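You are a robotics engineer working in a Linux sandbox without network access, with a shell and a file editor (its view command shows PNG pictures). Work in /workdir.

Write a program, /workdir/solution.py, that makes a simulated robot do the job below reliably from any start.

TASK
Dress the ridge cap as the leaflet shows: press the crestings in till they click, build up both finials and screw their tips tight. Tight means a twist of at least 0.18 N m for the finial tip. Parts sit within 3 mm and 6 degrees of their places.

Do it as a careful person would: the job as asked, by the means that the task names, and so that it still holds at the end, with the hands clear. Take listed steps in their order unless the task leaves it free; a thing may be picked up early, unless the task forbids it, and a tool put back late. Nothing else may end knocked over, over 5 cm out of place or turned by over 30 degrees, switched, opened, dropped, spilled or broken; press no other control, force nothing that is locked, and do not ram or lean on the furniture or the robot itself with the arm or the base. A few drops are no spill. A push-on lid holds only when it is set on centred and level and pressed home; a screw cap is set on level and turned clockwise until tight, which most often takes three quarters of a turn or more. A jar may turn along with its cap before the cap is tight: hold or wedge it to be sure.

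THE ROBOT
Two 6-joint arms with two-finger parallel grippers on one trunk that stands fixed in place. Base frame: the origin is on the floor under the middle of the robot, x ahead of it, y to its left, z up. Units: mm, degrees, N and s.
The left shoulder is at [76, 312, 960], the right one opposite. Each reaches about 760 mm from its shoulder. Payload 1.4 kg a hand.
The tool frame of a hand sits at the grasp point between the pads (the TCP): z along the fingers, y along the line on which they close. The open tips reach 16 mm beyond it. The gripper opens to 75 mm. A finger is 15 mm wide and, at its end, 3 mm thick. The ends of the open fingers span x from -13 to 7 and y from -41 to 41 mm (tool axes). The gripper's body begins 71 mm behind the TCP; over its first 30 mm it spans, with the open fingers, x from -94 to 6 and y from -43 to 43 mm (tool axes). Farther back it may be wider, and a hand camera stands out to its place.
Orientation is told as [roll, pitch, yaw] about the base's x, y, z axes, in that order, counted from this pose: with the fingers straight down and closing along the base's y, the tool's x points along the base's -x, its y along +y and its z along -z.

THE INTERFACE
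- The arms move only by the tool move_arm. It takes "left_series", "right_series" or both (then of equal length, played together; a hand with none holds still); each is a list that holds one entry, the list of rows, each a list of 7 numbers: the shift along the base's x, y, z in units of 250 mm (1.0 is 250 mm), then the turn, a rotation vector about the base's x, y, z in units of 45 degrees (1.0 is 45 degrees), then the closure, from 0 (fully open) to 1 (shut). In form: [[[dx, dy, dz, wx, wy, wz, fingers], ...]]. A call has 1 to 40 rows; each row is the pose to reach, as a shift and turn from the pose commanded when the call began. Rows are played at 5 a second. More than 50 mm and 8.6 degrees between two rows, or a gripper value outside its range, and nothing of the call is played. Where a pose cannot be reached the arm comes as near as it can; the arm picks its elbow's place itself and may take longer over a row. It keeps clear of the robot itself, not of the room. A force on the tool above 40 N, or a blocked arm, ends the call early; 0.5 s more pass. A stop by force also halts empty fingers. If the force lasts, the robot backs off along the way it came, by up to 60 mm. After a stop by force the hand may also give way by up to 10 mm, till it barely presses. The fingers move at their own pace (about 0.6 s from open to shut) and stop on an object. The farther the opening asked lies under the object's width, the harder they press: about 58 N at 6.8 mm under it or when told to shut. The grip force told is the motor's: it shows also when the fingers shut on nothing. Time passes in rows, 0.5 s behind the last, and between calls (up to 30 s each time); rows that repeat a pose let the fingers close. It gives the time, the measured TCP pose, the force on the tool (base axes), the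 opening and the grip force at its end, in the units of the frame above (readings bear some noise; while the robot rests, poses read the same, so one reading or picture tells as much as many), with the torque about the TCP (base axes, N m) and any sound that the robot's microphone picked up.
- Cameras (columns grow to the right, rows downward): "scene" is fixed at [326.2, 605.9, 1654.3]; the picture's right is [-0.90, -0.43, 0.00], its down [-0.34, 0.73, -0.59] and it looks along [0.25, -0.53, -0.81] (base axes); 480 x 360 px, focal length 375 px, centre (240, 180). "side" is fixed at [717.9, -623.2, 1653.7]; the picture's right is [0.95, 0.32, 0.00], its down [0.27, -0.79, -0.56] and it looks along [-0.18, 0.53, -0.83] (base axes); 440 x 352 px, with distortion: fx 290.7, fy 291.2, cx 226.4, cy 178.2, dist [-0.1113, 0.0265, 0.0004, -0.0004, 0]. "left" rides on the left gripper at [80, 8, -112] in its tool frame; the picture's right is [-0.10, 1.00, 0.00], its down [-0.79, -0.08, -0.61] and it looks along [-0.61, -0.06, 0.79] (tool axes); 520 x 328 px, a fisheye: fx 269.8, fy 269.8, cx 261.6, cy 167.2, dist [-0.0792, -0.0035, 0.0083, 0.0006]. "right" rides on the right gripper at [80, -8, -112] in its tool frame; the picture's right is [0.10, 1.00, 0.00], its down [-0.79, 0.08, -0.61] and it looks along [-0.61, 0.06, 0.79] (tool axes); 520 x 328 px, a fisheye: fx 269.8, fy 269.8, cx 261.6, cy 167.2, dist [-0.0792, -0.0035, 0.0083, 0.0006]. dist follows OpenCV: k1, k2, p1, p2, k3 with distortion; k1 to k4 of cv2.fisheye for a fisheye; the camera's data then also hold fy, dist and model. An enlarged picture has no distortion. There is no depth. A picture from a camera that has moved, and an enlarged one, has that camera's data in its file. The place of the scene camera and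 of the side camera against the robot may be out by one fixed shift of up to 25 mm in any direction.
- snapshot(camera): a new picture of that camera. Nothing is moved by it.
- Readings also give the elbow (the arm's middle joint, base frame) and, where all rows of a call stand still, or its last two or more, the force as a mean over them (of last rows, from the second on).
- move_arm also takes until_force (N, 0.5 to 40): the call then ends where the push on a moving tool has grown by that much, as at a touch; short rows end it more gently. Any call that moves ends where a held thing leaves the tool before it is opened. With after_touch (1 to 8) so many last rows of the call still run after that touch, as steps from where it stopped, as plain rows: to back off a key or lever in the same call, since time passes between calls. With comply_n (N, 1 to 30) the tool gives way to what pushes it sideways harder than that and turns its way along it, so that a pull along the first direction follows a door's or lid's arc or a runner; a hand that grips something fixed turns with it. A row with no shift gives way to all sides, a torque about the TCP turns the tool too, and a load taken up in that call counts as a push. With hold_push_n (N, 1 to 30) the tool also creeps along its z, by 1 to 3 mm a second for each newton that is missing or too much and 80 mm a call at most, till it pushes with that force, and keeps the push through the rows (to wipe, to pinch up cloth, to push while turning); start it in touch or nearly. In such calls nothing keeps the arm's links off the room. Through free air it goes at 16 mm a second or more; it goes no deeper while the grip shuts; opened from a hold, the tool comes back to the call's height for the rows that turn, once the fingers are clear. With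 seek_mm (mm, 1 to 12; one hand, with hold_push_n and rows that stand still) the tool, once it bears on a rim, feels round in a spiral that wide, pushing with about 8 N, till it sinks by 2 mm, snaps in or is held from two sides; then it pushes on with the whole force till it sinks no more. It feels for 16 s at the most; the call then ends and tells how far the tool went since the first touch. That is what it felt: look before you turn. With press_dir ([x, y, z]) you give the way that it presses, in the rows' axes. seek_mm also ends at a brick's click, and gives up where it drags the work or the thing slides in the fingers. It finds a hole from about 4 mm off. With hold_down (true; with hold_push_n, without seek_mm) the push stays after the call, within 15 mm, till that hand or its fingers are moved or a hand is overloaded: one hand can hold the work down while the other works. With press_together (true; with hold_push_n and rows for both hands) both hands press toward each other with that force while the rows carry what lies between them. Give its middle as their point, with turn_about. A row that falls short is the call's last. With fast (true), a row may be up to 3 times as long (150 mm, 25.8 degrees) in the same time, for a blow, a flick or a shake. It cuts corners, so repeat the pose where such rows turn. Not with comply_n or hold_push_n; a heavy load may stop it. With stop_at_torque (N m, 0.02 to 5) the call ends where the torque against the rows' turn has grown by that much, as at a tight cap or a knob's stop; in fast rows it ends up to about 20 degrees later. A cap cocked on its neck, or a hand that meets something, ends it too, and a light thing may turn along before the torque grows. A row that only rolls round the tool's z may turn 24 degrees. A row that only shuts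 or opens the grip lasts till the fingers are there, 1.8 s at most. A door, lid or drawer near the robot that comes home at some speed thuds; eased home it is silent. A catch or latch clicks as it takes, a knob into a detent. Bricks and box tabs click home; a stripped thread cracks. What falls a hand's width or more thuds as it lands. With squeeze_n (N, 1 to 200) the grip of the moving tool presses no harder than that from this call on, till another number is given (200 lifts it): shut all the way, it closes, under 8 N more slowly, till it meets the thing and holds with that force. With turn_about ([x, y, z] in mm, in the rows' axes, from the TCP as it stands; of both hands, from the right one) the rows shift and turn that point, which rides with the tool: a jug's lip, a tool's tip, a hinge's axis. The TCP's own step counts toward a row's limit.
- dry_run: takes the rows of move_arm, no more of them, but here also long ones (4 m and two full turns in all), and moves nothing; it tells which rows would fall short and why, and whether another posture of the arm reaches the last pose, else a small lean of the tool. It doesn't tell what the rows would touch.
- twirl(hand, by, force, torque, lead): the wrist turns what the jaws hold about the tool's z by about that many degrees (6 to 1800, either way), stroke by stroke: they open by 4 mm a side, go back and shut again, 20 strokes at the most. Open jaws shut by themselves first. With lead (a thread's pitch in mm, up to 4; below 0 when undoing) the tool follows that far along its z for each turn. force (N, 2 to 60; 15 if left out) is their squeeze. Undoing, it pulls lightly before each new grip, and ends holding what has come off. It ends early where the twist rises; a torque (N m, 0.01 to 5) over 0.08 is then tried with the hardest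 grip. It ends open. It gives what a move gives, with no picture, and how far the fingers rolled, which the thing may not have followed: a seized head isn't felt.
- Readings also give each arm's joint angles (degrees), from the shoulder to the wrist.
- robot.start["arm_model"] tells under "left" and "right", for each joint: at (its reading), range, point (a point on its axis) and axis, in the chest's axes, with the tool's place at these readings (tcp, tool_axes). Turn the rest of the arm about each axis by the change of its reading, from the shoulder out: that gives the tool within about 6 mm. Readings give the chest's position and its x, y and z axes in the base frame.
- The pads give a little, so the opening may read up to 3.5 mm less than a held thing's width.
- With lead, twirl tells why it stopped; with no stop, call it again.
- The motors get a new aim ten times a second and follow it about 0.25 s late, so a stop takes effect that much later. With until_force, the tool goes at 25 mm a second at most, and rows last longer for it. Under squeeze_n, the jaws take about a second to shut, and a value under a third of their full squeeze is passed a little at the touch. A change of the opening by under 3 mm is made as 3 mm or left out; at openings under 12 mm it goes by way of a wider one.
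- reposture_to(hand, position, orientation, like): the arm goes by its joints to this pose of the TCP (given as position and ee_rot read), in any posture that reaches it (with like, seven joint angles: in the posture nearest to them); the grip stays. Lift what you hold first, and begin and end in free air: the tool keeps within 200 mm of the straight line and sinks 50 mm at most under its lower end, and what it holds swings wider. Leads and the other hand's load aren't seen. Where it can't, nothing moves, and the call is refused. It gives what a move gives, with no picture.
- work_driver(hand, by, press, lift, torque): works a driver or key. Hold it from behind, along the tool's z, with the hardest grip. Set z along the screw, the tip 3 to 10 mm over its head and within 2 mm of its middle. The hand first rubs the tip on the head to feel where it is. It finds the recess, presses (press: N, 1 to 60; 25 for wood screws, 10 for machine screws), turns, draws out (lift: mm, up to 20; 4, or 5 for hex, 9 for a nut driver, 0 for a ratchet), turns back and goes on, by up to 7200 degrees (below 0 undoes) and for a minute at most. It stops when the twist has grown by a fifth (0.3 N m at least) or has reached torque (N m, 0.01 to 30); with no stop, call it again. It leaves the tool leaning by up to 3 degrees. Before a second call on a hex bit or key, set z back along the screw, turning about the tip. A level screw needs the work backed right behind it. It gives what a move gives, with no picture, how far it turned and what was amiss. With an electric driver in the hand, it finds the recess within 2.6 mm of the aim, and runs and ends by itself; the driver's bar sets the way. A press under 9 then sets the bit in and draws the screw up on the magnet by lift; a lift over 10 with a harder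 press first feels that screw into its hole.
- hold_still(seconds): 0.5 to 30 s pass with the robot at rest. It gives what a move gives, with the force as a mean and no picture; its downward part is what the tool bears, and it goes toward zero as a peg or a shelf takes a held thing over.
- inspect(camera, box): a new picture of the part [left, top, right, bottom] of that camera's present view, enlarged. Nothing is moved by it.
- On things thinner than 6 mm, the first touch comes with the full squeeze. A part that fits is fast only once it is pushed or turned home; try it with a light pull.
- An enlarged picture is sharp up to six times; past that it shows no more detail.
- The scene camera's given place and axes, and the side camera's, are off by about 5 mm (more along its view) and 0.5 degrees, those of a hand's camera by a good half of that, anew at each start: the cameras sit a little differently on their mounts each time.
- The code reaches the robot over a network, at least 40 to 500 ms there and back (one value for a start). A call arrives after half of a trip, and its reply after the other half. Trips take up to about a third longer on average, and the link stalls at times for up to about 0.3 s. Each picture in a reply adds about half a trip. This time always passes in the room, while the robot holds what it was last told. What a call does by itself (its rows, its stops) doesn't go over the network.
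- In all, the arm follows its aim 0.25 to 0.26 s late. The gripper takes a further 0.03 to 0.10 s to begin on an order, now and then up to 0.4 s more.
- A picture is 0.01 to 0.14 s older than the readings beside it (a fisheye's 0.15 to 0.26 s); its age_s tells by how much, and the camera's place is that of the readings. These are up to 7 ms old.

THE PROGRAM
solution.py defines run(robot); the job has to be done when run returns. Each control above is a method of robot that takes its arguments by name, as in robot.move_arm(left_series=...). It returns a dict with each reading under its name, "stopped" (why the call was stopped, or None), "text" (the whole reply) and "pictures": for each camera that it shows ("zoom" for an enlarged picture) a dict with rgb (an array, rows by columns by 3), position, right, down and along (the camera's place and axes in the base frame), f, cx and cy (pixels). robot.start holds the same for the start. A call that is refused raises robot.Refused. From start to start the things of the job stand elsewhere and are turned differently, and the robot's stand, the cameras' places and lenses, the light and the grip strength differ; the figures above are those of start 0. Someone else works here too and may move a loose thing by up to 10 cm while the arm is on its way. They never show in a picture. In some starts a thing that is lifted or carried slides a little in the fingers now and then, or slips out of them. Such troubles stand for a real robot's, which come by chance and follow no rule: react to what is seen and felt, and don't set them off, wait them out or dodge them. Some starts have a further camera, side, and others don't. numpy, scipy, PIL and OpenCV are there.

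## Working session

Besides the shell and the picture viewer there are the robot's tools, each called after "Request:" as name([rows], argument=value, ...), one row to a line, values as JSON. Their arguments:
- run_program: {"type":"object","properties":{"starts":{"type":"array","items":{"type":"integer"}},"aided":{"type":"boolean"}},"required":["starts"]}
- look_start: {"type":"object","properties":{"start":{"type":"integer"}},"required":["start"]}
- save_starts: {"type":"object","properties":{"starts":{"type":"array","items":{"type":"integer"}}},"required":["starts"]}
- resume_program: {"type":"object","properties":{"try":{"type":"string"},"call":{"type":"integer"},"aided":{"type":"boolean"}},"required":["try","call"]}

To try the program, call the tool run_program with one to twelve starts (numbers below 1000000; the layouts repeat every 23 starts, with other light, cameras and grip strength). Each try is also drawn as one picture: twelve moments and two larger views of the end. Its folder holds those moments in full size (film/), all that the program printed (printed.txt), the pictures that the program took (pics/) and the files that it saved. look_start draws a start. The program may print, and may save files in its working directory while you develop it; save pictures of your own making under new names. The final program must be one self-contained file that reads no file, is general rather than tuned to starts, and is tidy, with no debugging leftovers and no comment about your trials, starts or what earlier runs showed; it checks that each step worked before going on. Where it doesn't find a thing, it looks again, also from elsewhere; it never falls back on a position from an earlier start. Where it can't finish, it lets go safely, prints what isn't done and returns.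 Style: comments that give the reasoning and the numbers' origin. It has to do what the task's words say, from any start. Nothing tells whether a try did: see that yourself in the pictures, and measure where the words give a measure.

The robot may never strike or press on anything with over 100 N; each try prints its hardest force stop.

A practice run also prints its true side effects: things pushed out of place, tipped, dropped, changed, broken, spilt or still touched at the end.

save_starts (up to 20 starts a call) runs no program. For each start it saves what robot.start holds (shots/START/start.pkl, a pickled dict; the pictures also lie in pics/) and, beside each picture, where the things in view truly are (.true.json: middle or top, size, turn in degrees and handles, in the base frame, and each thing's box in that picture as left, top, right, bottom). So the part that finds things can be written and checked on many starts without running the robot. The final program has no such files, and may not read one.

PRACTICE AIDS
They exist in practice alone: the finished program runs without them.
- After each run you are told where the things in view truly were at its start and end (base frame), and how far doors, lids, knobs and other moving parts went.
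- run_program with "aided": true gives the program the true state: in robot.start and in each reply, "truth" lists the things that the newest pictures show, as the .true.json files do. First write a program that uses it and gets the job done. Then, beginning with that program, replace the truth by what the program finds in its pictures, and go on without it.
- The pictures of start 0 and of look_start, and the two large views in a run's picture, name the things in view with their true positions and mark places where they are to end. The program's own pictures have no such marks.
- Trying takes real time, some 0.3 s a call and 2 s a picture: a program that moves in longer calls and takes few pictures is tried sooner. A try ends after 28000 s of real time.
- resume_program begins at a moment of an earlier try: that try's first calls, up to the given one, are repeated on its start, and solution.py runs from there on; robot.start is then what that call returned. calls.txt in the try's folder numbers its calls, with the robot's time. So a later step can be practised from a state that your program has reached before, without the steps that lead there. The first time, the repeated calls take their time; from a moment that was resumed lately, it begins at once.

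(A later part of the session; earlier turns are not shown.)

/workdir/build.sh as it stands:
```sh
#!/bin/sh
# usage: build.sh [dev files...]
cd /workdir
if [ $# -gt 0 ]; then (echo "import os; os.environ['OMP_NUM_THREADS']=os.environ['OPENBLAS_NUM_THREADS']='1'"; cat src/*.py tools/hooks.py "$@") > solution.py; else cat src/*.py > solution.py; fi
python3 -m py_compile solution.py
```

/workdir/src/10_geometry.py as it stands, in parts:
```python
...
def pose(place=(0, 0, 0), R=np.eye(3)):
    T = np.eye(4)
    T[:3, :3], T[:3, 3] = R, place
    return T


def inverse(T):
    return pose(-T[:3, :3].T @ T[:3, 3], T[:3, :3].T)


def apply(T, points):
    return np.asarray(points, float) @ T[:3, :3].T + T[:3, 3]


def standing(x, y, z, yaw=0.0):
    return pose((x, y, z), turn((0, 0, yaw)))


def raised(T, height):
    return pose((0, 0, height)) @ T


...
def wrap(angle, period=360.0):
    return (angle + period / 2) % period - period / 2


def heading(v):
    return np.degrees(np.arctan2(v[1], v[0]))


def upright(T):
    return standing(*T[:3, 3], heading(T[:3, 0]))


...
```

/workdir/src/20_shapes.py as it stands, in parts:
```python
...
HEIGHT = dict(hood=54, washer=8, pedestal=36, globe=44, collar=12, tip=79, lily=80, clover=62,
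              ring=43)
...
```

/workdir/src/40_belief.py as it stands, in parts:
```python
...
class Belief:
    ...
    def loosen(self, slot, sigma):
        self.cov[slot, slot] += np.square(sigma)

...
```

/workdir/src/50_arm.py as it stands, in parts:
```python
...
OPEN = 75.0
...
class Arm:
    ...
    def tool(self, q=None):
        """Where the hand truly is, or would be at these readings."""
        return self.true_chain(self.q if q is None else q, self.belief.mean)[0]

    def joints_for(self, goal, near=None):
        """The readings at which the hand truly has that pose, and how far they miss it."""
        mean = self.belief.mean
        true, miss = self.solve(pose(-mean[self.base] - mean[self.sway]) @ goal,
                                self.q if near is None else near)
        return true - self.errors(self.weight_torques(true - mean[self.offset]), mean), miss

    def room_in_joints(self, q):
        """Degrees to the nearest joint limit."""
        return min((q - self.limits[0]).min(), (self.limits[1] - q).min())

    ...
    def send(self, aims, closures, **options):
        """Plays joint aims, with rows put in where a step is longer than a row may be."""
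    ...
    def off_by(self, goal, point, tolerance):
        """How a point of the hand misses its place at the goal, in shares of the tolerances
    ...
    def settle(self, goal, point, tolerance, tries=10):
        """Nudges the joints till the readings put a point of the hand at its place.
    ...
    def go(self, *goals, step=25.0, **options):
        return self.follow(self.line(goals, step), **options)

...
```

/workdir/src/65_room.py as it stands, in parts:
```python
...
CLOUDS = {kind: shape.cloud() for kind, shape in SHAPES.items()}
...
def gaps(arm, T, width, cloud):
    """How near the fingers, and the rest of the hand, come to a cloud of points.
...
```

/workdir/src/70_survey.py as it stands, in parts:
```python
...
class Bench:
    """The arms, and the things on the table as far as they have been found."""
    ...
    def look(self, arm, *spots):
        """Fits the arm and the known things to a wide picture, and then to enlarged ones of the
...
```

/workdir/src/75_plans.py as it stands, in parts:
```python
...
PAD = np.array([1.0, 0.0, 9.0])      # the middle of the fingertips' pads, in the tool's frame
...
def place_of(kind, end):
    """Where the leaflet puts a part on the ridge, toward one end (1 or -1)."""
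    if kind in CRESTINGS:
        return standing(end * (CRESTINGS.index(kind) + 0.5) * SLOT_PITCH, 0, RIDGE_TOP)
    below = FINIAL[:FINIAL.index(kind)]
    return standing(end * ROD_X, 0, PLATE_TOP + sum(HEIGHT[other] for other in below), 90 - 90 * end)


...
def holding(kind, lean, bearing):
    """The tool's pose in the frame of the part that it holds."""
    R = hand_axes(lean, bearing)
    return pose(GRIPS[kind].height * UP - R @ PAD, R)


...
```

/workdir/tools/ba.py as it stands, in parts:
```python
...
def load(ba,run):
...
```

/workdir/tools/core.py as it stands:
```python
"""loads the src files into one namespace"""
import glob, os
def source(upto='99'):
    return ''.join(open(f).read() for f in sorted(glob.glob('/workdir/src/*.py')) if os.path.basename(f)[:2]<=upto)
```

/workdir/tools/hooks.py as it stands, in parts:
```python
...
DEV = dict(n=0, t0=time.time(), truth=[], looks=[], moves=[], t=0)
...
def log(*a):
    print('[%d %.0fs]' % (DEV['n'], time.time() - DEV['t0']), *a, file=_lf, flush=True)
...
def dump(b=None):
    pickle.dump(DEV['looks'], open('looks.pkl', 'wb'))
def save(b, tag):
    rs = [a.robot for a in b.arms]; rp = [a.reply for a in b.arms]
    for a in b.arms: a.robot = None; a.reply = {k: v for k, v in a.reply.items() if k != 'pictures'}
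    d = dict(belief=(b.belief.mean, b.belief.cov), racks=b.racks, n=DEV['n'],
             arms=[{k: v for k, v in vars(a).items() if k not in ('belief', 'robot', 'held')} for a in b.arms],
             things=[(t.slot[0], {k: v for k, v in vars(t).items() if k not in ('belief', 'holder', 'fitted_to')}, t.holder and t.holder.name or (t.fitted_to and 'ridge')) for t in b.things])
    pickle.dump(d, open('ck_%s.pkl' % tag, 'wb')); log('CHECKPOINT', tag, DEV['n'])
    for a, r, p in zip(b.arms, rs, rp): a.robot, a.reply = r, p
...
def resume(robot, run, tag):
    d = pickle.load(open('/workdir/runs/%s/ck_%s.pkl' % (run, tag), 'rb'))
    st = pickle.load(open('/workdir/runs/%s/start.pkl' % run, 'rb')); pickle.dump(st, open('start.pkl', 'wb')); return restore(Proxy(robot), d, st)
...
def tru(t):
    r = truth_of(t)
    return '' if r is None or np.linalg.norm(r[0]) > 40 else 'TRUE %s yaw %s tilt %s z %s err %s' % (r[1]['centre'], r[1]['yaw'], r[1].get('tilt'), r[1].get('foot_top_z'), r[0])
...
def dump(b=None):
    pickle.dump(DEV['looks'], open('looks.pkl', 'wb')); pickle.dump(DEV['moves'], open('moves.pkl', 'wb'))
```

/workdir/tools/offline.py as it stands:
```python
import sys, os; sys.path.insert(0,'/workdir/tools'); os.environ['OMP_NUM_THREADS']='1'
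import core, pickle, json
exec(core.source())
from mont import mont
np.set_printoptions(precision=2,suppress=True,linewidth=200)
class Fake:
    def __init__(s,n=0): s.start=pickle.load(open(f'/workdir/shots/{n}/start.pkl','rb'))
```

```bash
cd /workdir && ./L 030 30; ./L 031 20; cat /tmp/fr.py | head -40
```

```text
== runs/030_start0
[1047 581s] stroke 8 h 5.229656665283869 T yaw -61.0 tilt 0 z [907.0, 986.0] err [-9.77 5.45 -0.87]
[1049 594s] 275 [-0.52 0.38 0.7 ] [ 0.07 -0.2 1. ] F [0.8, -1.9, 1.8] M [-0.11, -0.18, 0.07] w 27.0
[1050 602s] 255 [-0.79 0.02 0.22] [ 0.03 -0.03 0.51] F [1.8, -1.0, 1.5] M [-0.04, -0.01, 0.09] w 27.0
[1051 613s] 235 [-1.1 -0.48 -1.67] [ 0.19 0.45 -0.05] F [-5.3, 0.1, 1.1] M [0.03, -0.09, 0.07] w 27.0
[1052 622s] 215 [ 0.17 -1.08 -1.1 ] [0.34 0.3 0.56] F [-4.2, -0.5, -0.1] M [0.01, 0.07, 0.08] w 27.0
[1063 639s] stroke 9 h 4.861043207248144 T yaw -140.0 tilt 0 z [907.0, 986.0] err [-9.74 5.38 -0.21]
[1065 656s] 275 [-2.94 0.74 -1.45] [0.39 0.53 0.62] F [0.0, -1.9, 1.5] M [-0.1, -0.28, 0.09] w 25.9
[1066 664s] 255 [-2.57 1.36 -1.85] [0.41 0.52 0.37] F [0.9, -0.8, 2.6] M [-0.05, -0.16, 0.08] w 25.9
[1067 672s] 235 [-2.95 1.96 -3.53] [0.65 0.85 0.23] F [-5.8, 0.4, 0.6] M [-0.03, -0.25, 0.03] w 25.9
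[1068 680s] 215 [-2.1 2.32 -3.25] [0.79 0.73 0.2 ] F [-6.6, 0.5, 0.2] M [0.06, -0.21, 0.04] w 25.9
[1079 698s] stroke 10 h 4.636397933908825 T yaw 141.0 tilt 0 z [907.0, 986.0] err [-9.63 5.45 -0.44]
[1081 715s] 275 [0.07 0.46 2.83] [-0.33 -0.62 0.72] F [2.8, -0.4, 1.9] M [-0.1, 0.02, 0.11] w 25.6
[1082 722s] 255 [ 0.34 -0.06 2.84] [-0.32 -0.12 0.5 ] F [1.3, -1.8, 2.3] M [-0.04, -0.04, 0.06] w 25.2
[1083 732s] 235 [-0.31 -1.04 0.62] [-0.29 0.1 0.13] F [-4.2, 0.9, 1.4] M [-0.01, 0.07, 0.07] w 25.2
[1084 740s] 215 [ 0.52 -1.33 0.74] [-0.13 0.17 0.44] F [-3.6, 0.1, 0.5] M [0.0, 0.13, 0.06] w 25.2
[1092 756s] stroke 11 h 4.355375683972852 T yaw 60.0 tilt 0 z [906.0, 985.0] err [-9.46 5.47 -0.72]
[1094 771s] 275 [-0.57 1.05 0.1 ] [-0.08 0.08 0.95] F [2.5, -1.3, 1.9] M [-0.11, -0.23, 0.05] w 26.3
[1095 780s] 255 [-0.67 0.4 -0.17] [-0.05 0.28 0.36] F [0.8, 0.1, 1.0] M [-0.1, -0.21, 0.11] w 26.3
[1096 788s] 235 [-1.4 0.13 -2.08] [0.12 0.47 0.28] F [-4.2, 0.5, 0.3] M [-0.11, -0.06, 0.1] w 26.3
[1097 796s] 215 [-0.47 -0.56 -2.04] [0.27 0.44 0.51] F [-4.3, 0.0, 0.2] M [0.0, 0.0, 0.08] w 26.3
[1105 811s] stroke 12 h 4.108527358432525 T yaw -22.0 tilt 0 z [906.0, 985.0] err [-9.54 5.45 0.02]
[1107 826s] 275 [-1.02 0.56 1.11] [-0.12 0.21 0.38] F [2.3, -1.7, 1.6] M [-0.05, 0.02, 0.08] w 27.0
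[1108 833s] 255 [-1.1 0.53 0.57] [-0.03 0.07 0.59] F [3.0, -0.4, 1.5] M [0.03, 0.07, 0.08] w 27.0
[1109 844s] 235 [-1.52 0.47 -1.46] [0.09 0.37 0.33] F [-4.0, 1.3, 0.8] M [0.05, 0.05, 0.08] w 27.0
[1110 851s] 215 [-0.8 0.17 -1.44] [0.24 0.36 0.37] F [-4.6, -0.2, 0.6] M [0.0, -0.05, 0.08] w 27.0
[1118 865s] stroke 13 h 3.8531945809439776 T yaw -102.0 tilt 0 z [906.0, 985.0] err [-9.65 5.41 -0.25]
[1120 879s] 275 [0.19 1.06 0.62] [ 0.1 -0.23 0.44] F [2.8, -1.1, 2.1] M [-0.07, 0.11, 0.11] w 26.6
[1121 886s] 255 [-0.02 0.64 0.4 ] [ 0.02 -0.01 0.47] F [2.9, -1.6, 2.4] M [-0.05, -0.05, 0.03] w 26.6
[1122 893s] 235 [-0.41 0.51 -1.59] [ 0.05 -0.02 0.8 ] F [-2.1, -1.0, 0.1] M [0.1, 0.36, 0.08] w 26.6
[1123 901s] 215 [-0.19 -0.01 -1.74] [0.14 0.21 0.25] F [-4.7, 0.6, -0.6] M [-0.04, -0.01, 0.07] w 26.6
== runs/031_start0
[1133 904s] stopped in row 16 (left hand): the held thing left the tool; the commanded pose is now the measured one bearing -154.61939502377368 F [2.5, 1.5, 1.2] M [-0.02, 0.04, -0.03] w 26.3 4.7 1539
[1139 928s] 2 lag 0.3 M [0.08, 0.23, 0.07] F [3.6, -0.6, 2.0] [-0.31 -1.83 0.62 -0.82 -1.46 -1.17] T yaw 95.0 tilt 0 z [905.0, 984.0] 
[1140 935s] 4 lag 0.2 M [0.14, 0.17, 0.04] F [2.1, -0.7, 0.2] [-0.41 -1.79 0.44 -0.62 -1.44 -1.16] T yaw 93.0 tilt 0 z [905.0, 984.0] 
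[1141 943s] 6 lag 0.2 M [0.11, 0.2, 0.04] F [2.1, -1.0, 0.6] [-0.4 -1.8 0.43 -0.52 -1.42 -1.1 ] T yaw 91.0 tilt 0 z [905.0, 984.0] 
[1142 952s] 8 lag 0.8 M [0.04, -0.38, 0.05] F [2.3, -1.8, -0.2] [-0.52 -2.08 1.2 1.56 -1.96 -1.55] T yaw 89.0 tilt 0 z [905.0, 984.0] 
[1143 962s] 10 lag 0.2 M [0.1, 0.09, 0.09] F [2.1, -1.4, 0.6] [-0.39 -1.95 0.96 -1.23 -1.4 -1.2 ] T yaw 87.0 tilt 0 z [905.0, 984.0] 
[1144 971s] 12 lag 0.1 M [0.14, 0.23, 0.09] F [4.1, -1.1, 1.1] [-0.37 -1.91 0.82 -1.05 -1.3 -1.07] T yaw 84.0 tilt 0 z [905.0, 984.0] 
[1145 979s] 14 lag 0.2 M [0.1, 0.24, 0.06] F [2.2, -1.2, 0.9] [-0.4 -1.92 0.8 -0.99 -1.38 -1.18] T yaw 83.0 tilt 0 z [905.0, 984.0] 
[1146 988s] 16 lag 0.5 M [0.06, -0.26, 0.09] F [1.1, -0.3, -0.2] [-0.46 -2.05 1.18 1.56 -1.64 -1.36] T yaw 81.0 tilt 0 z [905.0, 984.0] 
[1147 996s] 18 lag -0.3 M [0.08, 0.0, 0.06] F [2.5, -1.1, -1.0] [-0.26 -1.97 1.01 -1.3 -0.82 -0.94] T yaw 78.0 tilt 0 z [905.0, 984.0] 
[1148 1005s] 20 lag -0.1 M [0.17, 0.33, 0.08] F [3.5, -2.4, 0.7] [-0.33 -1.96 0.88 -1.08 -1.06 -1.01] T yaw 76.0 tilt 0 z [905.0, 984.0] 
[1149 1012s] 22 lag 0.2 M [-0.01, -0.13, 0.1] F [-2.1, -0.3, -1.2] [-0.41 -1.95 -1.72 1.83 -1.38 -1.14] T yaw 75.0 tilt 0 z [905.0, 984.0] 
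[1150 1020s] 24 lag 0.5 M [-0.03, -0.29, 0.08] F [-0.9, 0.2, -2.0] [-0.5 -1.93 -1.61 1.52 -1.69 -1.29] T yaw 73.0 tilt 0 z [905.0, 984.0] 
[1151 1029s] 26 lag 0.5 M [0.0, -0.16, 0.07] F [-1.2, 0.2, -1.9] [-0.53 -0.29 -1.53 0.01 -1.79 -1.3 ] T yaw 71.0 tilt 0 z [905.0, 984.0] 
[1152 1037s] 28 lag 0.1 M [0.07, -0.15, 0.07] F [1.9, -1.1, -3.4] [-0.39 -1.91 -1.62 1.55 -1.27 -1.09] T yaw 69.0 tilt 0 z [905.0, 984.0] 
[1153 1045s] 30 lag 0.5 M [0.0, -0.03, 0.1] F [-0.8, -0.6, -0.2] [-0.51 1.52 -1.9 1.87 -1.73 -1.23] T yaw 67.0 tilt 0 z [905.0, 984.0] 
[1154 1053s] 32 lag 0.2 M [-0.01, -0.17, 0.07] F [-3.2, 0.4, -0.1] [-0.44 1.46 -1.72 1.58 -1.46 -1.07] T yaw 65.0 tilt 0 z [905.0, 984.0] 
[1155 1061s] 34 lag 0.5 M [0.06, -0.11, 0.09] F [0.0, -2.4, -2.5] [-0.52 -0.05 -1.98 1.84 -1.77 -1.3 ] T yaw 63.0 tilt 0 z [905.0, 984.0] 
[1156 1069s] 36 lag 0.3 M [0.24, 0.32, 0.06] F [-1.8, -0.6, -0.2] [-0.45 1.74 -2.36 2.27 -1.5 -1.13] T yaw 61.0 tilt 0 z [905.0, 984.0] 
[1157 1078s] 38 lag 0.1 M [0.06, -0.15, 0.07] F [-1.8, -0.7, 0.2] [-0.45 1.58 -1.84 1.59 -1.41 -1.01] T yaw 59.0 tilt 0 z [905.0, 984.0] 
exec(open('/workdir/tools/offline.py').read())
M=pickle.load(open('runs/027_start0/moves.pkl','rb'))
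# follow -> rest pairs: how far does each joint move in the rest?
D=[]
for a,b in zip(M,M[1:]):
    if a['by']=='follow' and b['by']=='rest' and a['arm']==b['arm'] and a['free']:
        P=np.vstack([a['q0'],a['path']]); way=np.zeros(6); at=P[0]
        for q in P[1:]:
            mv=np.abs(q-at)>.04; way=np.where(mv,np.sign(q-at),way); at=np.where(mv,q,at)
        D.append(dict(way=way,dq=b['q']-a['q'],lag=a['aims'][-1]-a['q'],err=a['path'][-1]-a['q'],tq=a['tq'],arm=a['arm'],held=a['held'],step=np.abs(P[-1]-P[-2]),tot=np.abs(a['q']-a['q0']),lag2=b['aims'][-1]-b['q'],n=len(P)))
print(len(D))
g=lambda k:np.array([d[k] for d in D])
way,dq,lag,err,tq,step,tot=[g(k) for k in('way','dq','lag','err','tq','step','tot')]; arm=g('arm')
for j in range(6):
  for an in('left','right'):
    s='J%d %s'%(j+1,an[0])
    for w in(1,-1):
        m=(way[:,j]==w)&(arm==an)&(tot[:,j]>.1)
        A=np.c_[np.ones(m.sum()),np.abs(tq[m,j])-np.abs(tq[:,j]).mean()]; c=np.linalg.lstsq(A,lag[m,j],rcond=None)[0]
        s+='  w%+d n%2d lag %.2f%+.3f*tq sd %.2f/%.2f err sd %.2f rest %+.2f±%.2f'%(w,m.sum(),*c,lag[m,j].std(),(lag[m,j]-A@c).std(),err[m,j].std(),dq[m,j].mean(),dq[m,j].std())
    print(s)
print(np.abs(tq).mean(0),np.abs(tq).std(0))
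```

```bash
cd /workdir && cat tools/offline.py tools/recs.py tools/mont.py tools/plot.py; ls shots; ls runs | tail -15; python3 - <<'E'
import json
d=json.load(open('shots/3/pics/000_scene.true.json')) if __import__('os').path.exists('shots/3/pics/000_scene.true.json') else None
print(json.dumps(d)[:1500])
E
ls shots/3 shots/3/pics
```

```text
import sys, os; sys.path.insert(0,'/workdir/tools'); os.environ['OMP_NUM_THREADS']='1'
import core, pickle, json
exec(core.source())
from mont import mont
np.set_printoptions(precision=2,suppress=True,linewidth=200)
class Fake:
    def __init__(s,n=0): s.start=pickle.load(open(f'/workdir/shots/{n}/start.pkl','rb'))
exec(open('/workdir/tools/offline.py').read())
import glob
def pics_of(run):
    """call number -> picture file"""
    calls=[l.split() for l in open(run+'/calls.txt')]; ns=[int(c[0]) for c in calls if c[-1] in('snapshot','inspect')]
    fs=[f for f in sorted(glob.glob(run+'/pics/*.png'),key=lambda f:int(os.path.basename(f).split('_')[0])) if not os.path.basename(f).startswith('000_')]
    return dict(zip(ns[-len(fs):],fs))
def bench_of(run):
    f=Fake(); f.start=pickle.load(open(run+'/start.pkl','rb')); return Bench(f)
def rec_scene(b,r):
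    """camera pose and things (kind, pose in camera frame) of a recorded fit"""
    a=b.arms[r['arm']!='left']; m=r['mean']; hand=inverse(r['told_mount']@nudge(m[a.mount])); room=hand@inverse(r['tool'])
    return [(k,(hand if h else room)@g@nudge(m[s]),h) for k,s,g,h,t in r['things'] if h in(None,r['arm'])]
def view_of(P,n,p): return View(dict(p,rgb=cv2.imread(P[n])[...,::-1].copy()))
def rectify(v,T,y,x0,x1,z0,z1,s=10):
    X,Z=np.meshgrid(np.arange(x0,x1,1/s),np.arange(z1,z0,-1/s)); Y=y(X,Z) if callable(y) else np.full_like(X,y)
    at=v.pixels(apply(T,np.stack([X,Y,Z],-1))).astype(np.float32); im=cv2.remap(v.rgb[...,::-1],at[...,0],at[...,1],cv2.INTER_CUBIC).copy()
    for x in range(x0,x1,5):
        for z in range(z0,z1,5): cv2.circle(im,((x-x0)*s,(z1-z)*s),1,(0,0,255) if x%10==0 and z%10==0 else (255,0,0),-1)
    for x in range(x0,x1,10): cv2.putText(im,str(x),((x-x0)*s,12),0,.4,(0,0,255))
    for z in range(z0,z1,10): cv2.putText(im,str(z),(0,(z1-z)*s),0,.4,(0,0,255))
    return im
import sys, cv2, numpy as np
def mont(files, out, cols=2, scale=1.0, label=True):
    ims=[]
    for f in files:
        im=cv2.imread(f) if isinstance(f,str) else f
        if scale!=1: im=cv2.resize(im,None,fx=scale,fy=scale,interpolation=cv2.INTER_CUBIC if scale>1 else cv2.INTER_AREA)
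        if label and isinstance(f,str):
            im=im.copy(); cv2.putText(im,'/'.join(f.split('/')[-3:]).replace('pics/','').replace('.png',''),(3,12),0,0.4,(0,255,255),1)
        ims.append(im)
    h=max(i.shape[0] for i in ims); w=max(i.shape[1] for i in ims)
    rows=(len(ims)+cols-1)//cols
    o=np.zeros((rows*h,cols*w,3),np.uint8)
    for k,i in enumerate(ims):
        o[k//cols*h:k//cols*h+i.shape[0],k%cols*w:k%cols*w+i.shape[1]]=i
    cv2.imwrite(out,o)
if __name__=='__main__':
    mont(sys.argv[4:],sys.argv[1],int(sys.argv[2]),float(sys.argv[3]))
import cv2, numpy as np
def plot(panels, out='/workdir/v/m.png', W=1500, H=200, names=None):
    im=np.full((H*len(panels),W,3),255,np.uint8); cols=[(0,0,0),(0,0,255),(255,0,0),(0,160,0),(200,0,200),(0,160,200)]
    for k,ss in enumerate(panels):
        ss=[np.asarray(s,float) for s in ss]; lo=min(np.nanmin(s) for s in ss); hi=max(np.nanmax(s) for s in ss)+1e-6; n=max(len(s) for s in ss)
        Y=lambda v:int(k*H+H-8-(v-lo)/(hi-lo)*(H-16)); st=10**np.floor(np.log10((hi-lo)/2)); st*=(1 if (hi-lo)/st<8 else 2)
        for g in np.arange(np.ceil(lo/st)*st,hi,st): cv2.line(im,(40,Y(g)),(W,Y(g)),(215,215,215)); cv2.putText(im,'%.3g'%round(g,6),(2,Y(g)+4),0,.4,(0,0,0))
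        for s,c in zip(ss,cols):
            P=np.array([(45+int(i*(W-50)/max(n-1,1)),Y(v)) for i,v in enumerate(s) if v==v]); cv2.polylines(im,[P],False,c,1,cv2.LINE_AA)
            for p in P: cv2.circle(im,tuple(map(int,p)),2,c,-1)
        cv2.line(im,(0,k*H),(W,k*H),(0,0,0))
        if names: cv2.putText(im,names[k],(60,k*H+15),0,.5,(0,0,0))
    cv2.imwrite(out,im)
0
1
10
11
2
3
4
5
6
7
8
9
017_start0
018_start0
019_start0
020_start0
021_start0
022_start0
023_start0
024_start0
025_start0
026_start0
027_start0
028_start0
029_start0
030_start0
031_start0
{"time_s": 0.0, "things": [{"name": "end hood", "centre": [737.0, 342.0, 767.0], "size": [80.0, 110.0, 54.0], "yaw": 80.0, "tilt": 0, "foot_top_z": [740.0, 794.0], "box": [214, 88, 246, 110]}, {"name": "weather washer", "centre": [461.0, 220.0, 744.0], "size": [34.0, 34.0, 8.0], "yaw": 59.0, "tilt": 0, "foot_top_z": [740.0, 748.0], "box": [167, 143, 177, 152]}, {"name": "finial pedestal", "centre": [554.0, 237.0, 758.0], "size": [48.0, 48.0, 36.0], "yaw": 75.0, "tilt": 0, "foot_top_z": [740.0, 776.0], "box": [188, 125, 202, 140]}, {"name": "finial globe", "centre": [553.0, 310.0, 762.0], "size": [47.0, 47.0, 44.0], "yaw": 92.0, "tilt": 0, "foot_top_z": [740.0, 784.0], "box": [178, 110, 192, 124]}, {"name": "finial collar", "centre": [476.0, 289.0, 746.0], "size": [34.0, 34.0, 12.0], "yaw": 75.0, "tilt": 0, "foot_top_z": [740.0, 752.0], "box": [163, 128, 173, 137]}, {"name": "end hood", "centre": [741.0, -367.0, 767.0], "size": [80.0, 110.0, 54.0], "yaw": -87.0, "tilt": 0, "foot_top_z": [740.0, 794.0], "box": [323, 229, 363, 263]}, {"name": "weather washer", "centre": [545.0, -469.0, 744.0], "size": [34.0, 34.0, 8.0], "yaw": -85.0, "tilt": 0, "foot_top_z": [740.0, 748.0], "box": [303, 304, 317, 318]}, {"name": "finial pedestal",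 "centre": [462.0, -432.0, 758.0], "size": [48.0, 48.0, 36.0], "yaw": -73.0, "tilt": 0, "foot_top_z": [740.0, 776.0], "box": [266, 304, 284, 324]}, {"name": "finial globe", "centre": [562.0, -301.0, 762.0], "size": [47.0, 47.0, 44.0], "yaw": -99.0, "til
shots/3:
pics
start.pkl

shots/3/pics:
000_left.json
000_left.png
000_left.true.json
000_right.json
000_right.png
000_right.true.json
000_scene.json
000_scene.png
000_scene.true.json
000_side.json
000_side.png
000_side.true.json
```

```bash
cd /workdir && cat > /tmp/lay.py <<'E'
exec(open('/workdir/tools/offline.py').read())
for n in range(12):
    seen={}
    for c in ('scene','side','left','right'):
        f=f'shots/{n}/pics/000_{c}.true.json'
        if os.path.exists(f):
            for t in json.load(open(f))['things']: seen[(t['name'],tuple(t['centre']))]=t
    print(n,len(seen),[ (t['name'],t['centre'],t['yaw']) for t in seen.values() if 'ridge' in t['name'] or 'leaf' in t['name'] or 'hood' in t['name']], os.path.exists(f'shots/{n}/pics/000_side.png'))
print(set(k[0] for k in seen))
E
python3 /tmp/lay.py; cat runs/031_start0/*.txt | grep -v "^\[" | tail -5; ls runs/031_start0 | grep -v "^o0"
```

```text
0 16 [('end hood', [773.0, 346.0, 767.0], 68.0), ('end hood', [676.0, -370.0, 767.0], -94.0)] True
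1 16 [('end hood', [737.0, 316.0, 767.0], 76.0), ('end hood', [685.0, -429.0, 767.0], -64.0)] True
2 16 [('end hood', [765.0, 297.0, 767.0], 54.0), ('end hood', [749.0, -373.0, 767.0], -84.0)] True
3 16 [('end hood', [737.0, 342.0, 767.0], 80.0), ('end hood', [741.0, -367.0, 767.0], -87.0)] True
4 16 [('end hood', [792.0, 262.0, 767.0], 76.0), ('end hood', [811.0, -459.0, 767.0], -58.0)] True
5 16 [('end hood', [683.0, 263.0, 767.0], 93.0), ('end hood', [695.0, -418.0, 767.0], -95.0)] True
6 16 [('end hood', [773.0, 342.0, 767.0], 60.0), ('end hood', [745.0, -371.0, 767.0], -98.0)] True
7 16 [('end hood', [758.0, 357.0, 767.0], 107.0), ('end hood', [681.0, -483.0, 767.0], -98.0)] True
8 16 [('end hood', [779.0, 318.0, 767.0], 105.0), ('end hood', [753.0, -444.0, 767.0], -86.0)] True
9 16 [('end hood', [718.0, 359.0, 767.0], 87.0), ('end hood', [799.0, -425.0, 767.0], -110.0)] True
10 16 [('end hood', [691.0, 341.0, 767.0], 102.0), ('end hood', [676.0, -413.0, 767.0], -119.0)] True
11 16 [('end hood', [764.0, 357.0, 767.0], 88.0), ('end hood', [696.0, -440.0, 767.0], -104.0)] True
{'ring cresting', 'finial pedestal', 'finial globe', 'finial collar', 'weather washer', 'finial tip', 'lily cresting', 'end hood', 'clover cresting'}
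1172 1573.4 s snapshot
1173 1574.7 s move_arm
1174 1574.8 s snapshot
1175 1576.1 s move_arm
1176 1576.3 s snapshot
calls.txt
ck_turned.pkl
film
film.png
log.txt
looks.pkl
moves.pkl
o1130.jpg
o1131.jpg
o1137.jpg
pics
printed.txt
solution.py
start.pkl
```

```bash
cd /workdir && ls runs; ls runs/*/ck_survey.pkl; for r in runs/*/ck_survey.pkl; do d=$(dirname $r); echo $d $(grep " ridge \[" $d/log.txt | tail -1); done; du -sh runs; df -h /workdir | tail -1
```

```text
002_start0
003_start0
004_start0
005_start0
006_start0
006_start5
007_start0
008_start0
008_start1
009_start0
009_start2
009_start4
010_start0
011_start0
011_start4
011_start9
012_start0
012_start3
013_start0
014_start0
015_start0
016_start0
017_start0
018_start0
019_start0
020_start0
021_start0
022_start0
023_start0
024_start0
025_start0
026_start0
027_start0
028_start0
029_start0
030_start0
031_start0
runs/016_start0/ck_survey.pkl
runs/017_start0/ck_survey.pkl
runs/018_start0/ck_survey.pkl
runs/016_start0 [57 66s] ridge [666.55 -47.11 740.01] yaw 91.5
runs/017_start0 [54 63s] ridge [662.91 -39.36 740. ] yaw 91.2
runs/018_start0 [60 67s] ridge [663.26 -44.7 740. ] yaw 90.7
764M	runs
/dev/vda        252G  2.2G   79G   3% /
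```

```bash
cd /workdir && cat > /tmp/arc.py <<'E'
exec(open('/workdir/tools/offline.py').read())
b=Bench(Fake(0))
for (x,y,yaw) in ((663,-45,91),(700,0,80),(630,30,100)):
  R=standing(x,y,740,yaw)
  for end in (1,-1):
    arm=b.arms[0 if end==1 else 1]
    cl=np.vstack([apply(R,CLOUDS['ridge'])]+[apply(R@place_of(k,e),CLOUDS[k]) for k in HEIGHT for e in (1,-1) if not(k=='tip' and e==end)])
    T=R@place_of('tip',end); out=heading(T[:3,3]-arm.points[0])
    print('rod',T[:3,3],arm.name,'radial %.0f'%np.linalg.norm((T[:3,3]-arm.points[0])[:2]))
    for lean in (45,55,62,70,80):
        s=''
        for d in range(90,-91,-15):
            t=pose(T[:3,3])@holding('tip',lean,out+d); q,miss=arm.joints_for(t,arm.zero)
            s+=' %5s'%('-' if miss>.5 else '%.0f/%.0f'%(q[2],min(99,arm.room_in_joints(np.r_[q[:2],90,q[3:]]))))+('!' if min(gaps(arm,t,44,cl))<3 else ' ')
        print(lean,s)
print(arm.limits)
E
python3 /tmp/arc.py
```

```text
rod [659.9  132.77 901.  ] left radial 623
45      -      -      -      -  37/44  50/55  53/58  50/55  37/44      -      -      -      - 
55      -      -      -  42/47  63/59  72/73  75/75  72/73  63/59  42/47      -      -      - 
62      -      -      -  57/41  75/55  83/71  85/78  83/71  75/55  57/41      -      -      - 
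70      -      -  32/24  70/36  85/52  92/66  95/64  92/66  85/52  70/36  32/24      -      - 
80      -      -  56/16  80/31  93/49  101/46  103/44  101/46  93/49  80/31  55/16      -      - 
rod [ 666.1  -222.77  901.  ] right radial 611
45      -      -      -      -  47/49  57/58  60/61  57/58  47/49      -      -      -      - 
55      -      -      -  51/46  69/59  77/73  79/78  77/73  68/59  51/46      -      -      - 
62      -      -      -  63/41  79/55  87/71  90/78  87/71  79/55  63/41      -      -      - 
70      -      -  43/24  75/36  89/52  96/65  99/62  96/65  89/52  74/36  43/24      -      - 
80      -      -  62/16  84/31  97/49  104/44  107/42  104/44  97/49  84/31  62/16      -      - 
rod [730.87 175.1  901.  ] left radial 682
45      -      -      -      -      -      -      -      -      -      -      -      -      - 
55      -      -      -      -      -  34/53  41/57  34/53      -      -      -      -      - 
62      -      -      -      -  40/54  55/62  59/64  55/62  40/54      -      -      -      - 
70      -!     -      -  27/37  58/53  69/65  72/67  69/65  58/53  27/37      -      -      - 
80      -!     -      -  51/33  70/50  79/56  82/54  79/56  70/50  51/33      -      -      - 
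rod [ 669.13 -175.1   901.  ] right radial 622
45      -      -      -      -  37/44  50/55  54/58  50/55  37/44      -      -      -      - 
55      -      -      -  43/47  63/59  72/73  75/75  72/73  63/59  43/47      -      -      - 
62      -      -      -  58/41  75/55  83/71  86/78  83/71  75/55  58/41      -      -      - 
70      -      -  33/24  70/36  85/52  93/66  95/64  93/66  85/52  70/36  32/24      -      - 
80      -      -  56/16  80/31  93/49  101/46  103/44  101/46  93/49  80/31  56/16      -      - 
rod [599.13 205.1  901.  ] left radial 547
45      -      -  46/27  67/49  78/62  85/69  87/72  85/69  78/62  67/49  46/27      -      - 
55      -      -  59/37  81/46  93/58  99/72  101/85  99/72  93/58  81/46  59/37      -      - 
62      -      -  67/30  89/40  101/54  107/71  110/71  107/71  101/54  89/40  67/30      -      - 
70      -      -  75/22  97/35  109/51  115/57  118/55  115/57  109/51  97/35  75/22      -      - 
80      -      -  87/14  105/29  116/42  123/36  125/34  123/36  116/42  105/29  87/14      -      - 
rod [ 660.87 -145.1   901.  ] right radial 621
45      -      -      -      -  39/45  51/56  55/59  51/56  39/45      -      -      -      - 
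55      -      -      -  44/47  64/59  73/73  76/76  73/73  64/59  44/47      -      -      - 
62      -      -      -  59/41  75/55  84/71  86/79  84/71  75/55  59/41      -      -      - 
70      -      -  34/24  70/36  85/52  93/66  96/63  93/66  85/52  70/36  34/24      -      - 
80      -      -  57/16  81/31  94/49  101/46  104/44  101/46  94/49  81/31  57/16      -      -!
[[-148.  -88.    2.  -88.    2. -118.]
 [ 173.  118.  175.   88.  178.  118.]]
```

```bash
cd /workdir && cat > tools/x8.py <<'E'
def run(robot):
  try:
    b = resume(robot, '030_start0', 'turned'); arm = b.arms[0]; place = place_of('tip', 1)
    part = [t for t in b.things if t.kind == 'tip' and t.fitted_to][0]
    def at(bearing, dz=0): return raised(upright(part.at()), dz) @ holding('tip', 70, bearing)
    def arc(a0, a1, step=8): return [at(a) for a in np.linspace(a0, a1, 2 + int(abs(a1 - a0) / step))[1:]]
    def grip(w): arm.send([arm.aim] * 1, [1 - np.clip(w / OPEN, 0, 1)] * 1)
    out = (heading(part.at()[:3, 3] - arm.points[0]) - heading(part.at()[:3, 0])) % 360
    log('outward', out); hi, lo = out + 55, out - 55
    bearing = lambda: out + wrap(heading((inverse(part.at()) @ arm.tool())[:3, 2]) - out)
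    grip(50); arm.go(at(lo), step=20); stopped = None
    for k in range(14):
        arm.go(*arc(bearing(), hi), step=100)
        m0 = arm.off_by(at(hi), PAD, np.ones(6))[0]
        if k % 3 == 0:
            b.belief.loosen(part.slot, [0, 0, 1.5, 0, 0, 0])
            b.look(arm, (apply(part.at(), (0, 0, 5)), 30))
        h = (inverse(b.ridge.at() @ place) @ part.at())[2, 3]
        arm.settle(at(hi), PAD, (2, 2, 1.5, 2, 2, 3), tries=3)
        log('stroke', k, 'h %.2f' % h, tru(part)[:70], m0, arm.off_by(at(hi), PAD, np.ones(6))[0])
        t0 = arm.reply['t']; grip(0); log('   grip', arm.width, arm.squeeze, arm.reply['t'] - t0)
        arm.go(*arc(hi, lo), step=100, free=False, stop_at_torque=0.2)
        log('   ', arm.reply['stopped'] or '', 'bearing %.1f' % (bearing() - out), 'F', arm.reply['left_contact_force'], 'M', arm.reply['left_ft_torque'], 'w', arm.width, arm.squeeze, arm.reply['t'])
        if arm.reply['stopped']: log(arm.reply['text']); break
        grip(50)
    save(b, 'turned')
    a = bearing()
    if a < out - 10:
        grip(50); arm.go(*arc(a, out + 30), step=100); a = out + 30; b.look(arm); arm.settle(at(a), PAD, (1.5, 1.5, 1.5, 1.5, 1.5, 2), tries=3); grip(0)
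    for d in range(2, 40, 2):
        arm.go(at(a - d), step=100, free=False); r = arm.reply; look = robot.snapshot(camera='left'); DEV['truth'] = look['truth']
        log(d, 'lag %.1f' % (bearing() - (a - d)), 'M', r['left_ft_torque'], 'F', r['left_contact_force'], r['stopped'] or '', arm.aim - arm.q, tru(part)[20:70])
        if 'crack' in arm.sounds or r['stopped']: break
  except Trouble as e: log('TROUBLE', e)
  finally: dump()
E
./build.sh tools/x8.py
```

```text
(no output)
```

Request:
resume_program(try="030_start0", call=1126, aided=true)

```text
start 0: the program ran to its end; ended at 1691 s after 103 calls; force stops 0; side effects: ridge tip0 is still touched; picture: runs/032_start0/film.png
truly, at the start (base frame, mm): end hood middle [773.0, 346.0, 767.0], turned 68.0 degrees; weather washer middle [454.0, 254.0, 744.0], turned 76.0 degrees; finial pedestal middle [571.0, 234.0, 758.0], turned 84.0 degrees; finial globe middle [560.0, 321.0, 762.0], turned 56.0 degrees; finial collar middle [453.0, 318.0, 746.0], turned 77.0 degrees; end hood middle [676.0, -370.0, 767.0], turned -94.0 degrees; weather washer middle [650.0, -468.0, 744.0], turned -98.0 degrees; finial pedestal middle [459.0, -441.0, 758.0], turned -117.0 degrees; finial globe middle [574.0, -339.0, 762.0], turned -76.0 degrees; finial collar middle [494.0, -323.0, 746.0], turned -77.0 degrees; lily cresting middle [527.0, 68.0, 793.0], turned -97.0 degrees; clover cresting middle [518.0, -4.0, 783.0], turned -97.0 degrees; ring cresting middle [536.0, 139.0, 774.0], turned -97.0 degrees; finial tip middle [538.0, 441.0, 779.0], turned -117.0 degrees; lily cresting middle [514.0, -238.0, 793.0], turned -99.0 degrees; clover cresting middle [537.0, -96.0, 783.0], turned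 -99.0 degrees
truly, at the end (base frame, mm): end hood middle [671.0, 144.0, 775.0], turned 90.0 degrees; weather washer middle [670.0, 129.0, 806.0], turned 81.0 degrees; finial pedestal middle [671.0, 129.0, 828.0], turned 81.0 degrees; finial globe middle [670.0, 128.0, 868.0], turned 56.0 degrees; finial collar middle [670.0, 128.0, 896.0], turned 89.0 degrees; end hood middle [670.0, -242.0, 775.0], turned -90.0 degrees; weather washer middle [669.0, -228.0, 806.0], turned -98.0 degrees; finial pedestal middle [669.0, -227.0, 828.0], turned -87.0 degrees; finial globe middle [669.0, -227.0, 868.0], turned -64.0 degrees; finial collar middle [669.0, -227.0, 896.0], turned -75.0 degrees; lily cresting middle [670.0, -25.0, 825.0], turned -90.0 degrees; clover cresting middle [670.0, 25.0, 816.0], turned -91.0 degrees; ring cresting middle [671.0, 75.0, 806.0], turned -90.0 degrees; finial tip middle [671.0, 128.0, 941.0], turned -173.0 degrees; lily cresting middle [670.0, -74.0, 827.0], turned -89.0 degrees; clover cresting middle [670.0, -125.0, 816.0], turned -91.0 degrees
```

```bash
cd /workdir && W=260 ./L 032
```

```text
== runs/032_start0
[1126 0s] outward 254.08117202224474
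[1132 11s] stroke 0 h 3.72 T yaw 179.0 tilt 0 z [905.0, 984.0] err [-9.5 [-2.12 -1.05 -0.44 0.35 -0.02 0.24] [-0.64 -1.7 0.6 0.14 -0.42 0.04]
[1133 16s] grip 27.0 57.9 2.199999999999818
[1134 42s] bearing -55.4 F [-3.2, -1.0, -0.5] M [-0.22, 0.02, 0.07] w 27.0 58.0 1540.3
[1136 52s] stroke 1 h 3.72 T yaw 70.0 tilt 0 z [905.0, 984.0] err [-9.56 [-1.41 -0.53 -0.7 0.19 0.28 0.12] [-1.41 -0.53 -0.7 0.19 0.28 0.12]
[1137 59s] grip 25.9 58.5 1.6000000000001364
[1138 87s] bearing -54.9 F [-2.5, -1.8, -0.3] M [-0.27, 0.21, 0.03] w 25.9 56.9 1552.2
[1140 95s] stroke 2 h 3.72 T yaw -43.0 tilt 0 z [905.0, 984.0] err [-9.5 [ 1. -0.75 1.48 -0.13 -0.1 0.22] [ 1. -0.75 1.48 -0.13 -0.1 0.22]
[1141 99s] grip 26.6 57.4 1.099999999999909
[1142 126s] bearing -54.9 F [-3.6, -1.4, -0.4] M [-0.3, 0.1, 0.06] w 26.6 58.0 1563.5
[1149 139s] stroke 3 h 2.51 T yaw -150.0 tilt 0 z [904.0, 983.0] err [-9. [-0.46 -0.57 1.29 -0.15 -0.13 0.12] [ 1.3 -1.78 0.71 -0.1 -0.45 -0.37]
[1150 146s] grip 26.6 57.8 1.6000000000001364
[1151 174s] bearing -54.9 F [-3.2, -2.7, -0.1] M [-0.37, 0.03, 0.04] w 26.6 58.4 1579.2
[1153 184s] stroke 4 h 2.51 T yaw 100.0 tilt 0 z [904.0, 983.0] err [-9.6 [-1.03 0.37 0.21 -0.11 -0.05 -0. ] [-1.03 0.37 0.21 -0.11 -0.05 -0. ]
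[1154 187s] grip 25.9 57.8 1.1000000000001364
[1155 217s] bearing -54.9 F [-5.4, -1.0, -0.5] M [-0.21, 0.05, 0.02] w 25.9 57.1 1591.1
[1160 227s] stroke 5 h 2.51 T yaw -10.0 tilt 0 z [904.0, 983.0] err [-9.6 [-2.06 -0.87 -1.12 0.41 0.23 0.09] [-0.57 1.26 -0.53 0.71 -0.2 0.32]
[1161 232s] grip 27.0 57.5 1.599999999999909
[1162 255s] bearing -55.1 F [-5.3, -0.3, -0.1] M [-0.25, -0.12, 0.06] w 27.0 57.7 1605.8
[1169 267s] stroke 6 h 1.25 T yaw -118.0 tilt 0 z [903.0, 982.0] err [-9. [-0.85 -2.08 -0.72 0.06 0.01 0.06] [ 0.88 -0.97 -0.38 0.16 -0.55 0.06]
[1170 270s] grip 24.8 58.4 1.099999999999909
[1171 307s] bearing -55.1 F [-5.2, 0.9, -0.3] M [-0.29, -0.13, 0.07] w 24.8 57.6 1622.9
[1175 320s] stroke 7 h 1.25 T yaw 132.0 tilt 0 z [903.0, 982.0] err [-8.7 [-3.09 0.42 -0.94 -0.01 -0.16 0.18] [ 0.48 -0.54 0.7 0.11 -0.17 -0.74]
[1176 323s] grip 27.0 57.9 1.099999999999909
[1177 344s] bearing -54.7 F [-5.6, -0.5, -0.2] M [-0.32, -0.12, 0.08] w 27.0 58.5 1635.7
[1182 359s] stroke 8 h 1.25 T yaw 24.0 tilt 0 z [902.0, 981.0] err [-9.78 [-1.64 0.86 -3.63 0.09 0.46 0.18] [ 0.92 0.79 -1.85 0.52 -0.73 0.37]
[1183 362s] grip 25.9 58.1 1.099999999999909
[1184 384s] bearing -55.1 F [-4.6, -0.3, -0.6] M [-0.27, 0.09, 0.04] w 25.9 58.0 1650.0
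[1189 398s] stroke 9 h -0.02 T yaw -87.0 tilt 0 z [902.0, 981.0] err [-9.6 [-1.25 0.87 -2.14 0.09 0.46 0.19] [-0.41 -0.86 -1.47 -0.06 0.2 -0.13]
[1190 404s] grip 26.6 57.7 2.900000000000091
[1191 425s] EXTRA {'stopped in row 10 (left hand)': 'the torque grew by the amount asked; the commanded pose is now the measured one'}
[1191 425s] stopped in row 10 (left hand): the torque grew by the amount asked; the commanded pose is now the measured one bearing -3.3 F [3.4, -0.5, -0.4] M [0.04, 0.14, 0.0] w 26.6 58.1 1663.8
[1191 425s] t: 1663.8
left_position: [657.6, 129.7, 931.0]
left_ee_rot: [-16.0, -72.8, -2.8]
left_contact_force: [3.4, -0.5, -0.4]
left_ft_torque: [0.04, 0.14, 0.0]
left_grip_width: 26.6
left_grasp_force: 58.1
left_joint angles: [14.3, 38.7, 0.0, 94.7, -26.8, 85.0, 3.4]
left_elbow: [239.0, 254.2, 1166.1]
right_position: [331.6, -485.1, 1032.0]
right_ee_rot: [-2.7, -32.3, -22.0]
right_contact_force: [-0.1, -0.1, 0.0]
right_ft_torque: [0.02, 0.01, 0.0]
right_grip_width: 49.7
right_grasp_force: 0.1
right_joint angles: [-35.0, -7.0, 0.0, 102.4, 52.5, 85.7, -11.0]
right_elbow: [50.0, -293.0, 1222.1]
left joints allow a turn about the tool's z of: [120.0, -110.0]
chest position: [0.1, -0.0, 960.1]
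chest axes: [[1.0, 0.0, -0.0001], [0.0, 1.0, 0.0], [0.0001, 0.0, 1.0]]
stopped in row 10 (left hand): the torque grew by the amount asked; the commanded pose is now the measured one
[1192 433s] 2 lag 1.3 M [0.02, 0.11, 0.29] F [-0.9, -0.7, -0.5] [-0.44 1.49 -1.7 1.97 -2.52 -1.91] 941.0] yaw -146.0 tilt 0 z [902.0, 981.0] err [-8.
[1193 441s] 4 lag 1.5 M [-0.04, -0.21, 0.28] F [-3.3, 1.0, -0.3] [-0.5 1.51 -1.63 1.78 -2.74 -2.01] 941.0] yaw -148.0 tilt 0 z [902.0, 981.0] err [-8.
[1194 449s] 6 lag 1.8 M [-0.16, -0.21, 0.31] F [-3.8, -0.2, 0.2] [-0.62 1.58 -1.63 1.64 -3.21 -2.14] 941.0] yaw -149.0 tilt 0 z [902.0, 981.0] err [-8.
[1195 457s] 8 lag 1.6 M [-0.07, -0.08, 0.34] F [-4.3, 0.3, -0.6] [-0.55 1.58 -1.3 0.98 -2.95 -1.97] 941.0] yaw -151.0 tilt 0 z [902.0, 981.0] err [-8.
[1196 464s] 10 lag 1.7 M [0.11, 0.22, 0.39] F [-2.3, -0.9, 1.0] [-0.55 1.65 -1.51 1.27 -3.01 -2.05] 941.0] yaw -153.0 tilt 0 z [902.0, 981.0] err [-8.
[1197 473s] 12 lag 1.9 M [0.11, 0.11, 0.42] F [-4.6, -0.6, 0.2] [-0.6 1.76 -1.75 1.45 -3.23 -2.12] 941.0] yaw -155.0 tilt 0 z [902.0, 981.0] err [-8.
[1198 481s] 14 lag 2.0 M [0.08, 0.12, 0.5] F [-3.4, -1.6, -1.0] [-0.63 1.83 -1.91 1.61 -3.43 -2.22] 941.0] yaw -156.0 tilt 0 z [902.0, 981.0] err [-8.
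[1199 489s] 16 lag 2.1 M [-0.05, -0.11, 0.5] F [-4.5, -0.8, 0.1] [-0.66 1.79 -1.73 1.44 -3.53 -2.24] 941.0] yaw -158.0 tilt 0 z [902.0, 981.0] err [-8.
[1200 496s] 18 lag 2.0 M [-0.07, -0.08, 0.51] F [-4.4, -0.4, 0.1] [-0.61 1.8 -1.77 1.51 -3.37 -2.19] 941.0] yaw -160.0 tilt 0 z [902.0, 981.0] err [-8.
[1201 504s] 20 lag 2.2 M [0.13, 0.06, 0.57] F [-3.7, -1.3, 0.1] [-0.67 1.94 -1.88 1.4 -3.71 -2.3 ] 941.0] yaw -162.0 tilt 0 z [902.0, 981.0] err [-8.
[1202 511s] 22 lag 2.0 M [0.15, -0.05, 0.61] F [-5.0, -1.5, 0.9] [-0.59 1.77 -1.61 1.22 -3.43 -2.19] 941.0] yaw -164.0 tilt 0 z [902.0, 981.0] err [-9.
[1203 519s] 24 lag 2.4 M [0.12, -0.06, 0.64] F [-5.2, -0.5, -0.2] [-0.68 1.92 -1.85 1.4 -3.88 -2.38] 941.0] yaw -165.0 tilt 0 z [902.0, 981.0] err [-9.
[1204 526s] 26 lag 2.4 M [0.18, -0.05, 0.66] F [-6.0, -1.3, 0.9] [-0.72 1.97 -1.64 0.83 -4.03 -2.34] 941.0] yaw -167.0 tilt 0 z [902.0, 981.0] err [-9.
[1205 535s] 28 lag 2.7 M [0.21, -0.19, 0.77] F [-6.1, -0.3, 0.6] [-0.76 2.13 -2.02 1.27 -4.33 -2.53] 941.0] yaw -169.0 tilt 0 z [902.0, 981.0] err [-9.
[1206 543s] 30 lag 3.1 M [0.26, 0.13, 0.74] F [-5.0, -1.9, 1.1] [-0.84 2.36 -2.37 1.56 -4.77 -2.77] 941.0] yaw -170.0 tilt 0 z [902.0, 981.0] err [-9.
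[1207 549s] 32 lag 2.6 M [0.19, 0.01, 0.74] F [-5.2, -1.6, 0.5] [-0.75 2.27 -1.97 0.88 -4.36 -2.4 ] 941.0] yaw -171.0 tilt 0 z [902.0, 981.0] err [-9.
[1208 556s] 34 lag 2.8 M [0.37, 0.05, 0.8] F [-5.5, -0.9, 1.3] [-0.74 2.41 -2.29 1.18 -4.52 -2.53] 941.0] yaw -172.0 tilt 0 z [902.0, 981.0] err [-9.
[1209 561s] 36 lag 2.4 M [0.29, 0.01, 0.68] F [-5.5, -0.9, 1.2] [-0.67 2.23 -1.93 0.87 -4.09 -2.35] 941.0] yaw -173.0 tilt 0 z [902.0, 981.0] err [-9.
[1210 567s] 38 lag 2.6 M [0.34, 0.01, 0.64] F [-5.4, -1.3, 0.7] [-0.73 2.43 -2.34 1.32 -4.41 -2.61] 941.0] yaw -173.0 tilt 0 z [902.0, 981.0] err [-9.
```

```bash
cd /workdir && ls runs/006_start5/pics runs/008_start1/pics runs/009_start2/pics runs/012_start3/pics | head -80; ls pics v | head -40
```

```text
runs/006_start5/pics:
000_left.json
000_left.png
000_right.json
000_right.png
000_scene.json
000_scene.png
000_side.json
000_side.png

runs/008_start1/pics:
000_left.json
000_left.png
000_right.json
000_right.png
000_scene.json
000_scene.png
000_side.json
000_side.png

runs/009_start2/pics:
000_left.json
000_left.png
000_right.json
000_right.png
000_scene.json
000_scene.png
000_side.json
000_side.png
003_right.json
003_right.png
004_zoom.json
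004_zoom.png
005_zoom.json
005_zoom.png
006_zoom.json
006_zoom.png
009_right.json
009_right.png
010_zoom.json
010_zoom.png
011_zoom.json
011_zoom.png
012_zoom.json
012_zoom.png
014_right.json
014_right.png
015_zoom.json
015_zoom.png
016_zoom.json
016_zoom.png
019_right.json
019_right.png
020_zoom.json
020_zoom.png
021_zoom.json
021_zoom.png
023_right.json
023_right.png
024_zoom.json
024_zoom.png
025_zoom.json
025_zoom.png
029_left.json
029_left.png
030_zoom.json
030_zoom.png
031_zoom.json
031_zoom.png
032_zoom.json
032_zoom.png
035_left.json
035_left.png
036_zoom.json
036_zoom.png
037_zoom.json
037_zoom.png
038_zoom.json
038_zoom.png
040_left.json
pics:

v:
a.png
b.png
ba1.pkl
ba2.pkl
ba3.pkl
m.png
n.jpg
```

```bash
cd /workdir && python3 tools/mont.py v/m.png 4 1 $(for n in 0 1 2 3 4 5 6 7 8 9 10 11; do echo shots/$n/pics/000_scene.png; done)
```

```text
(no output)
```

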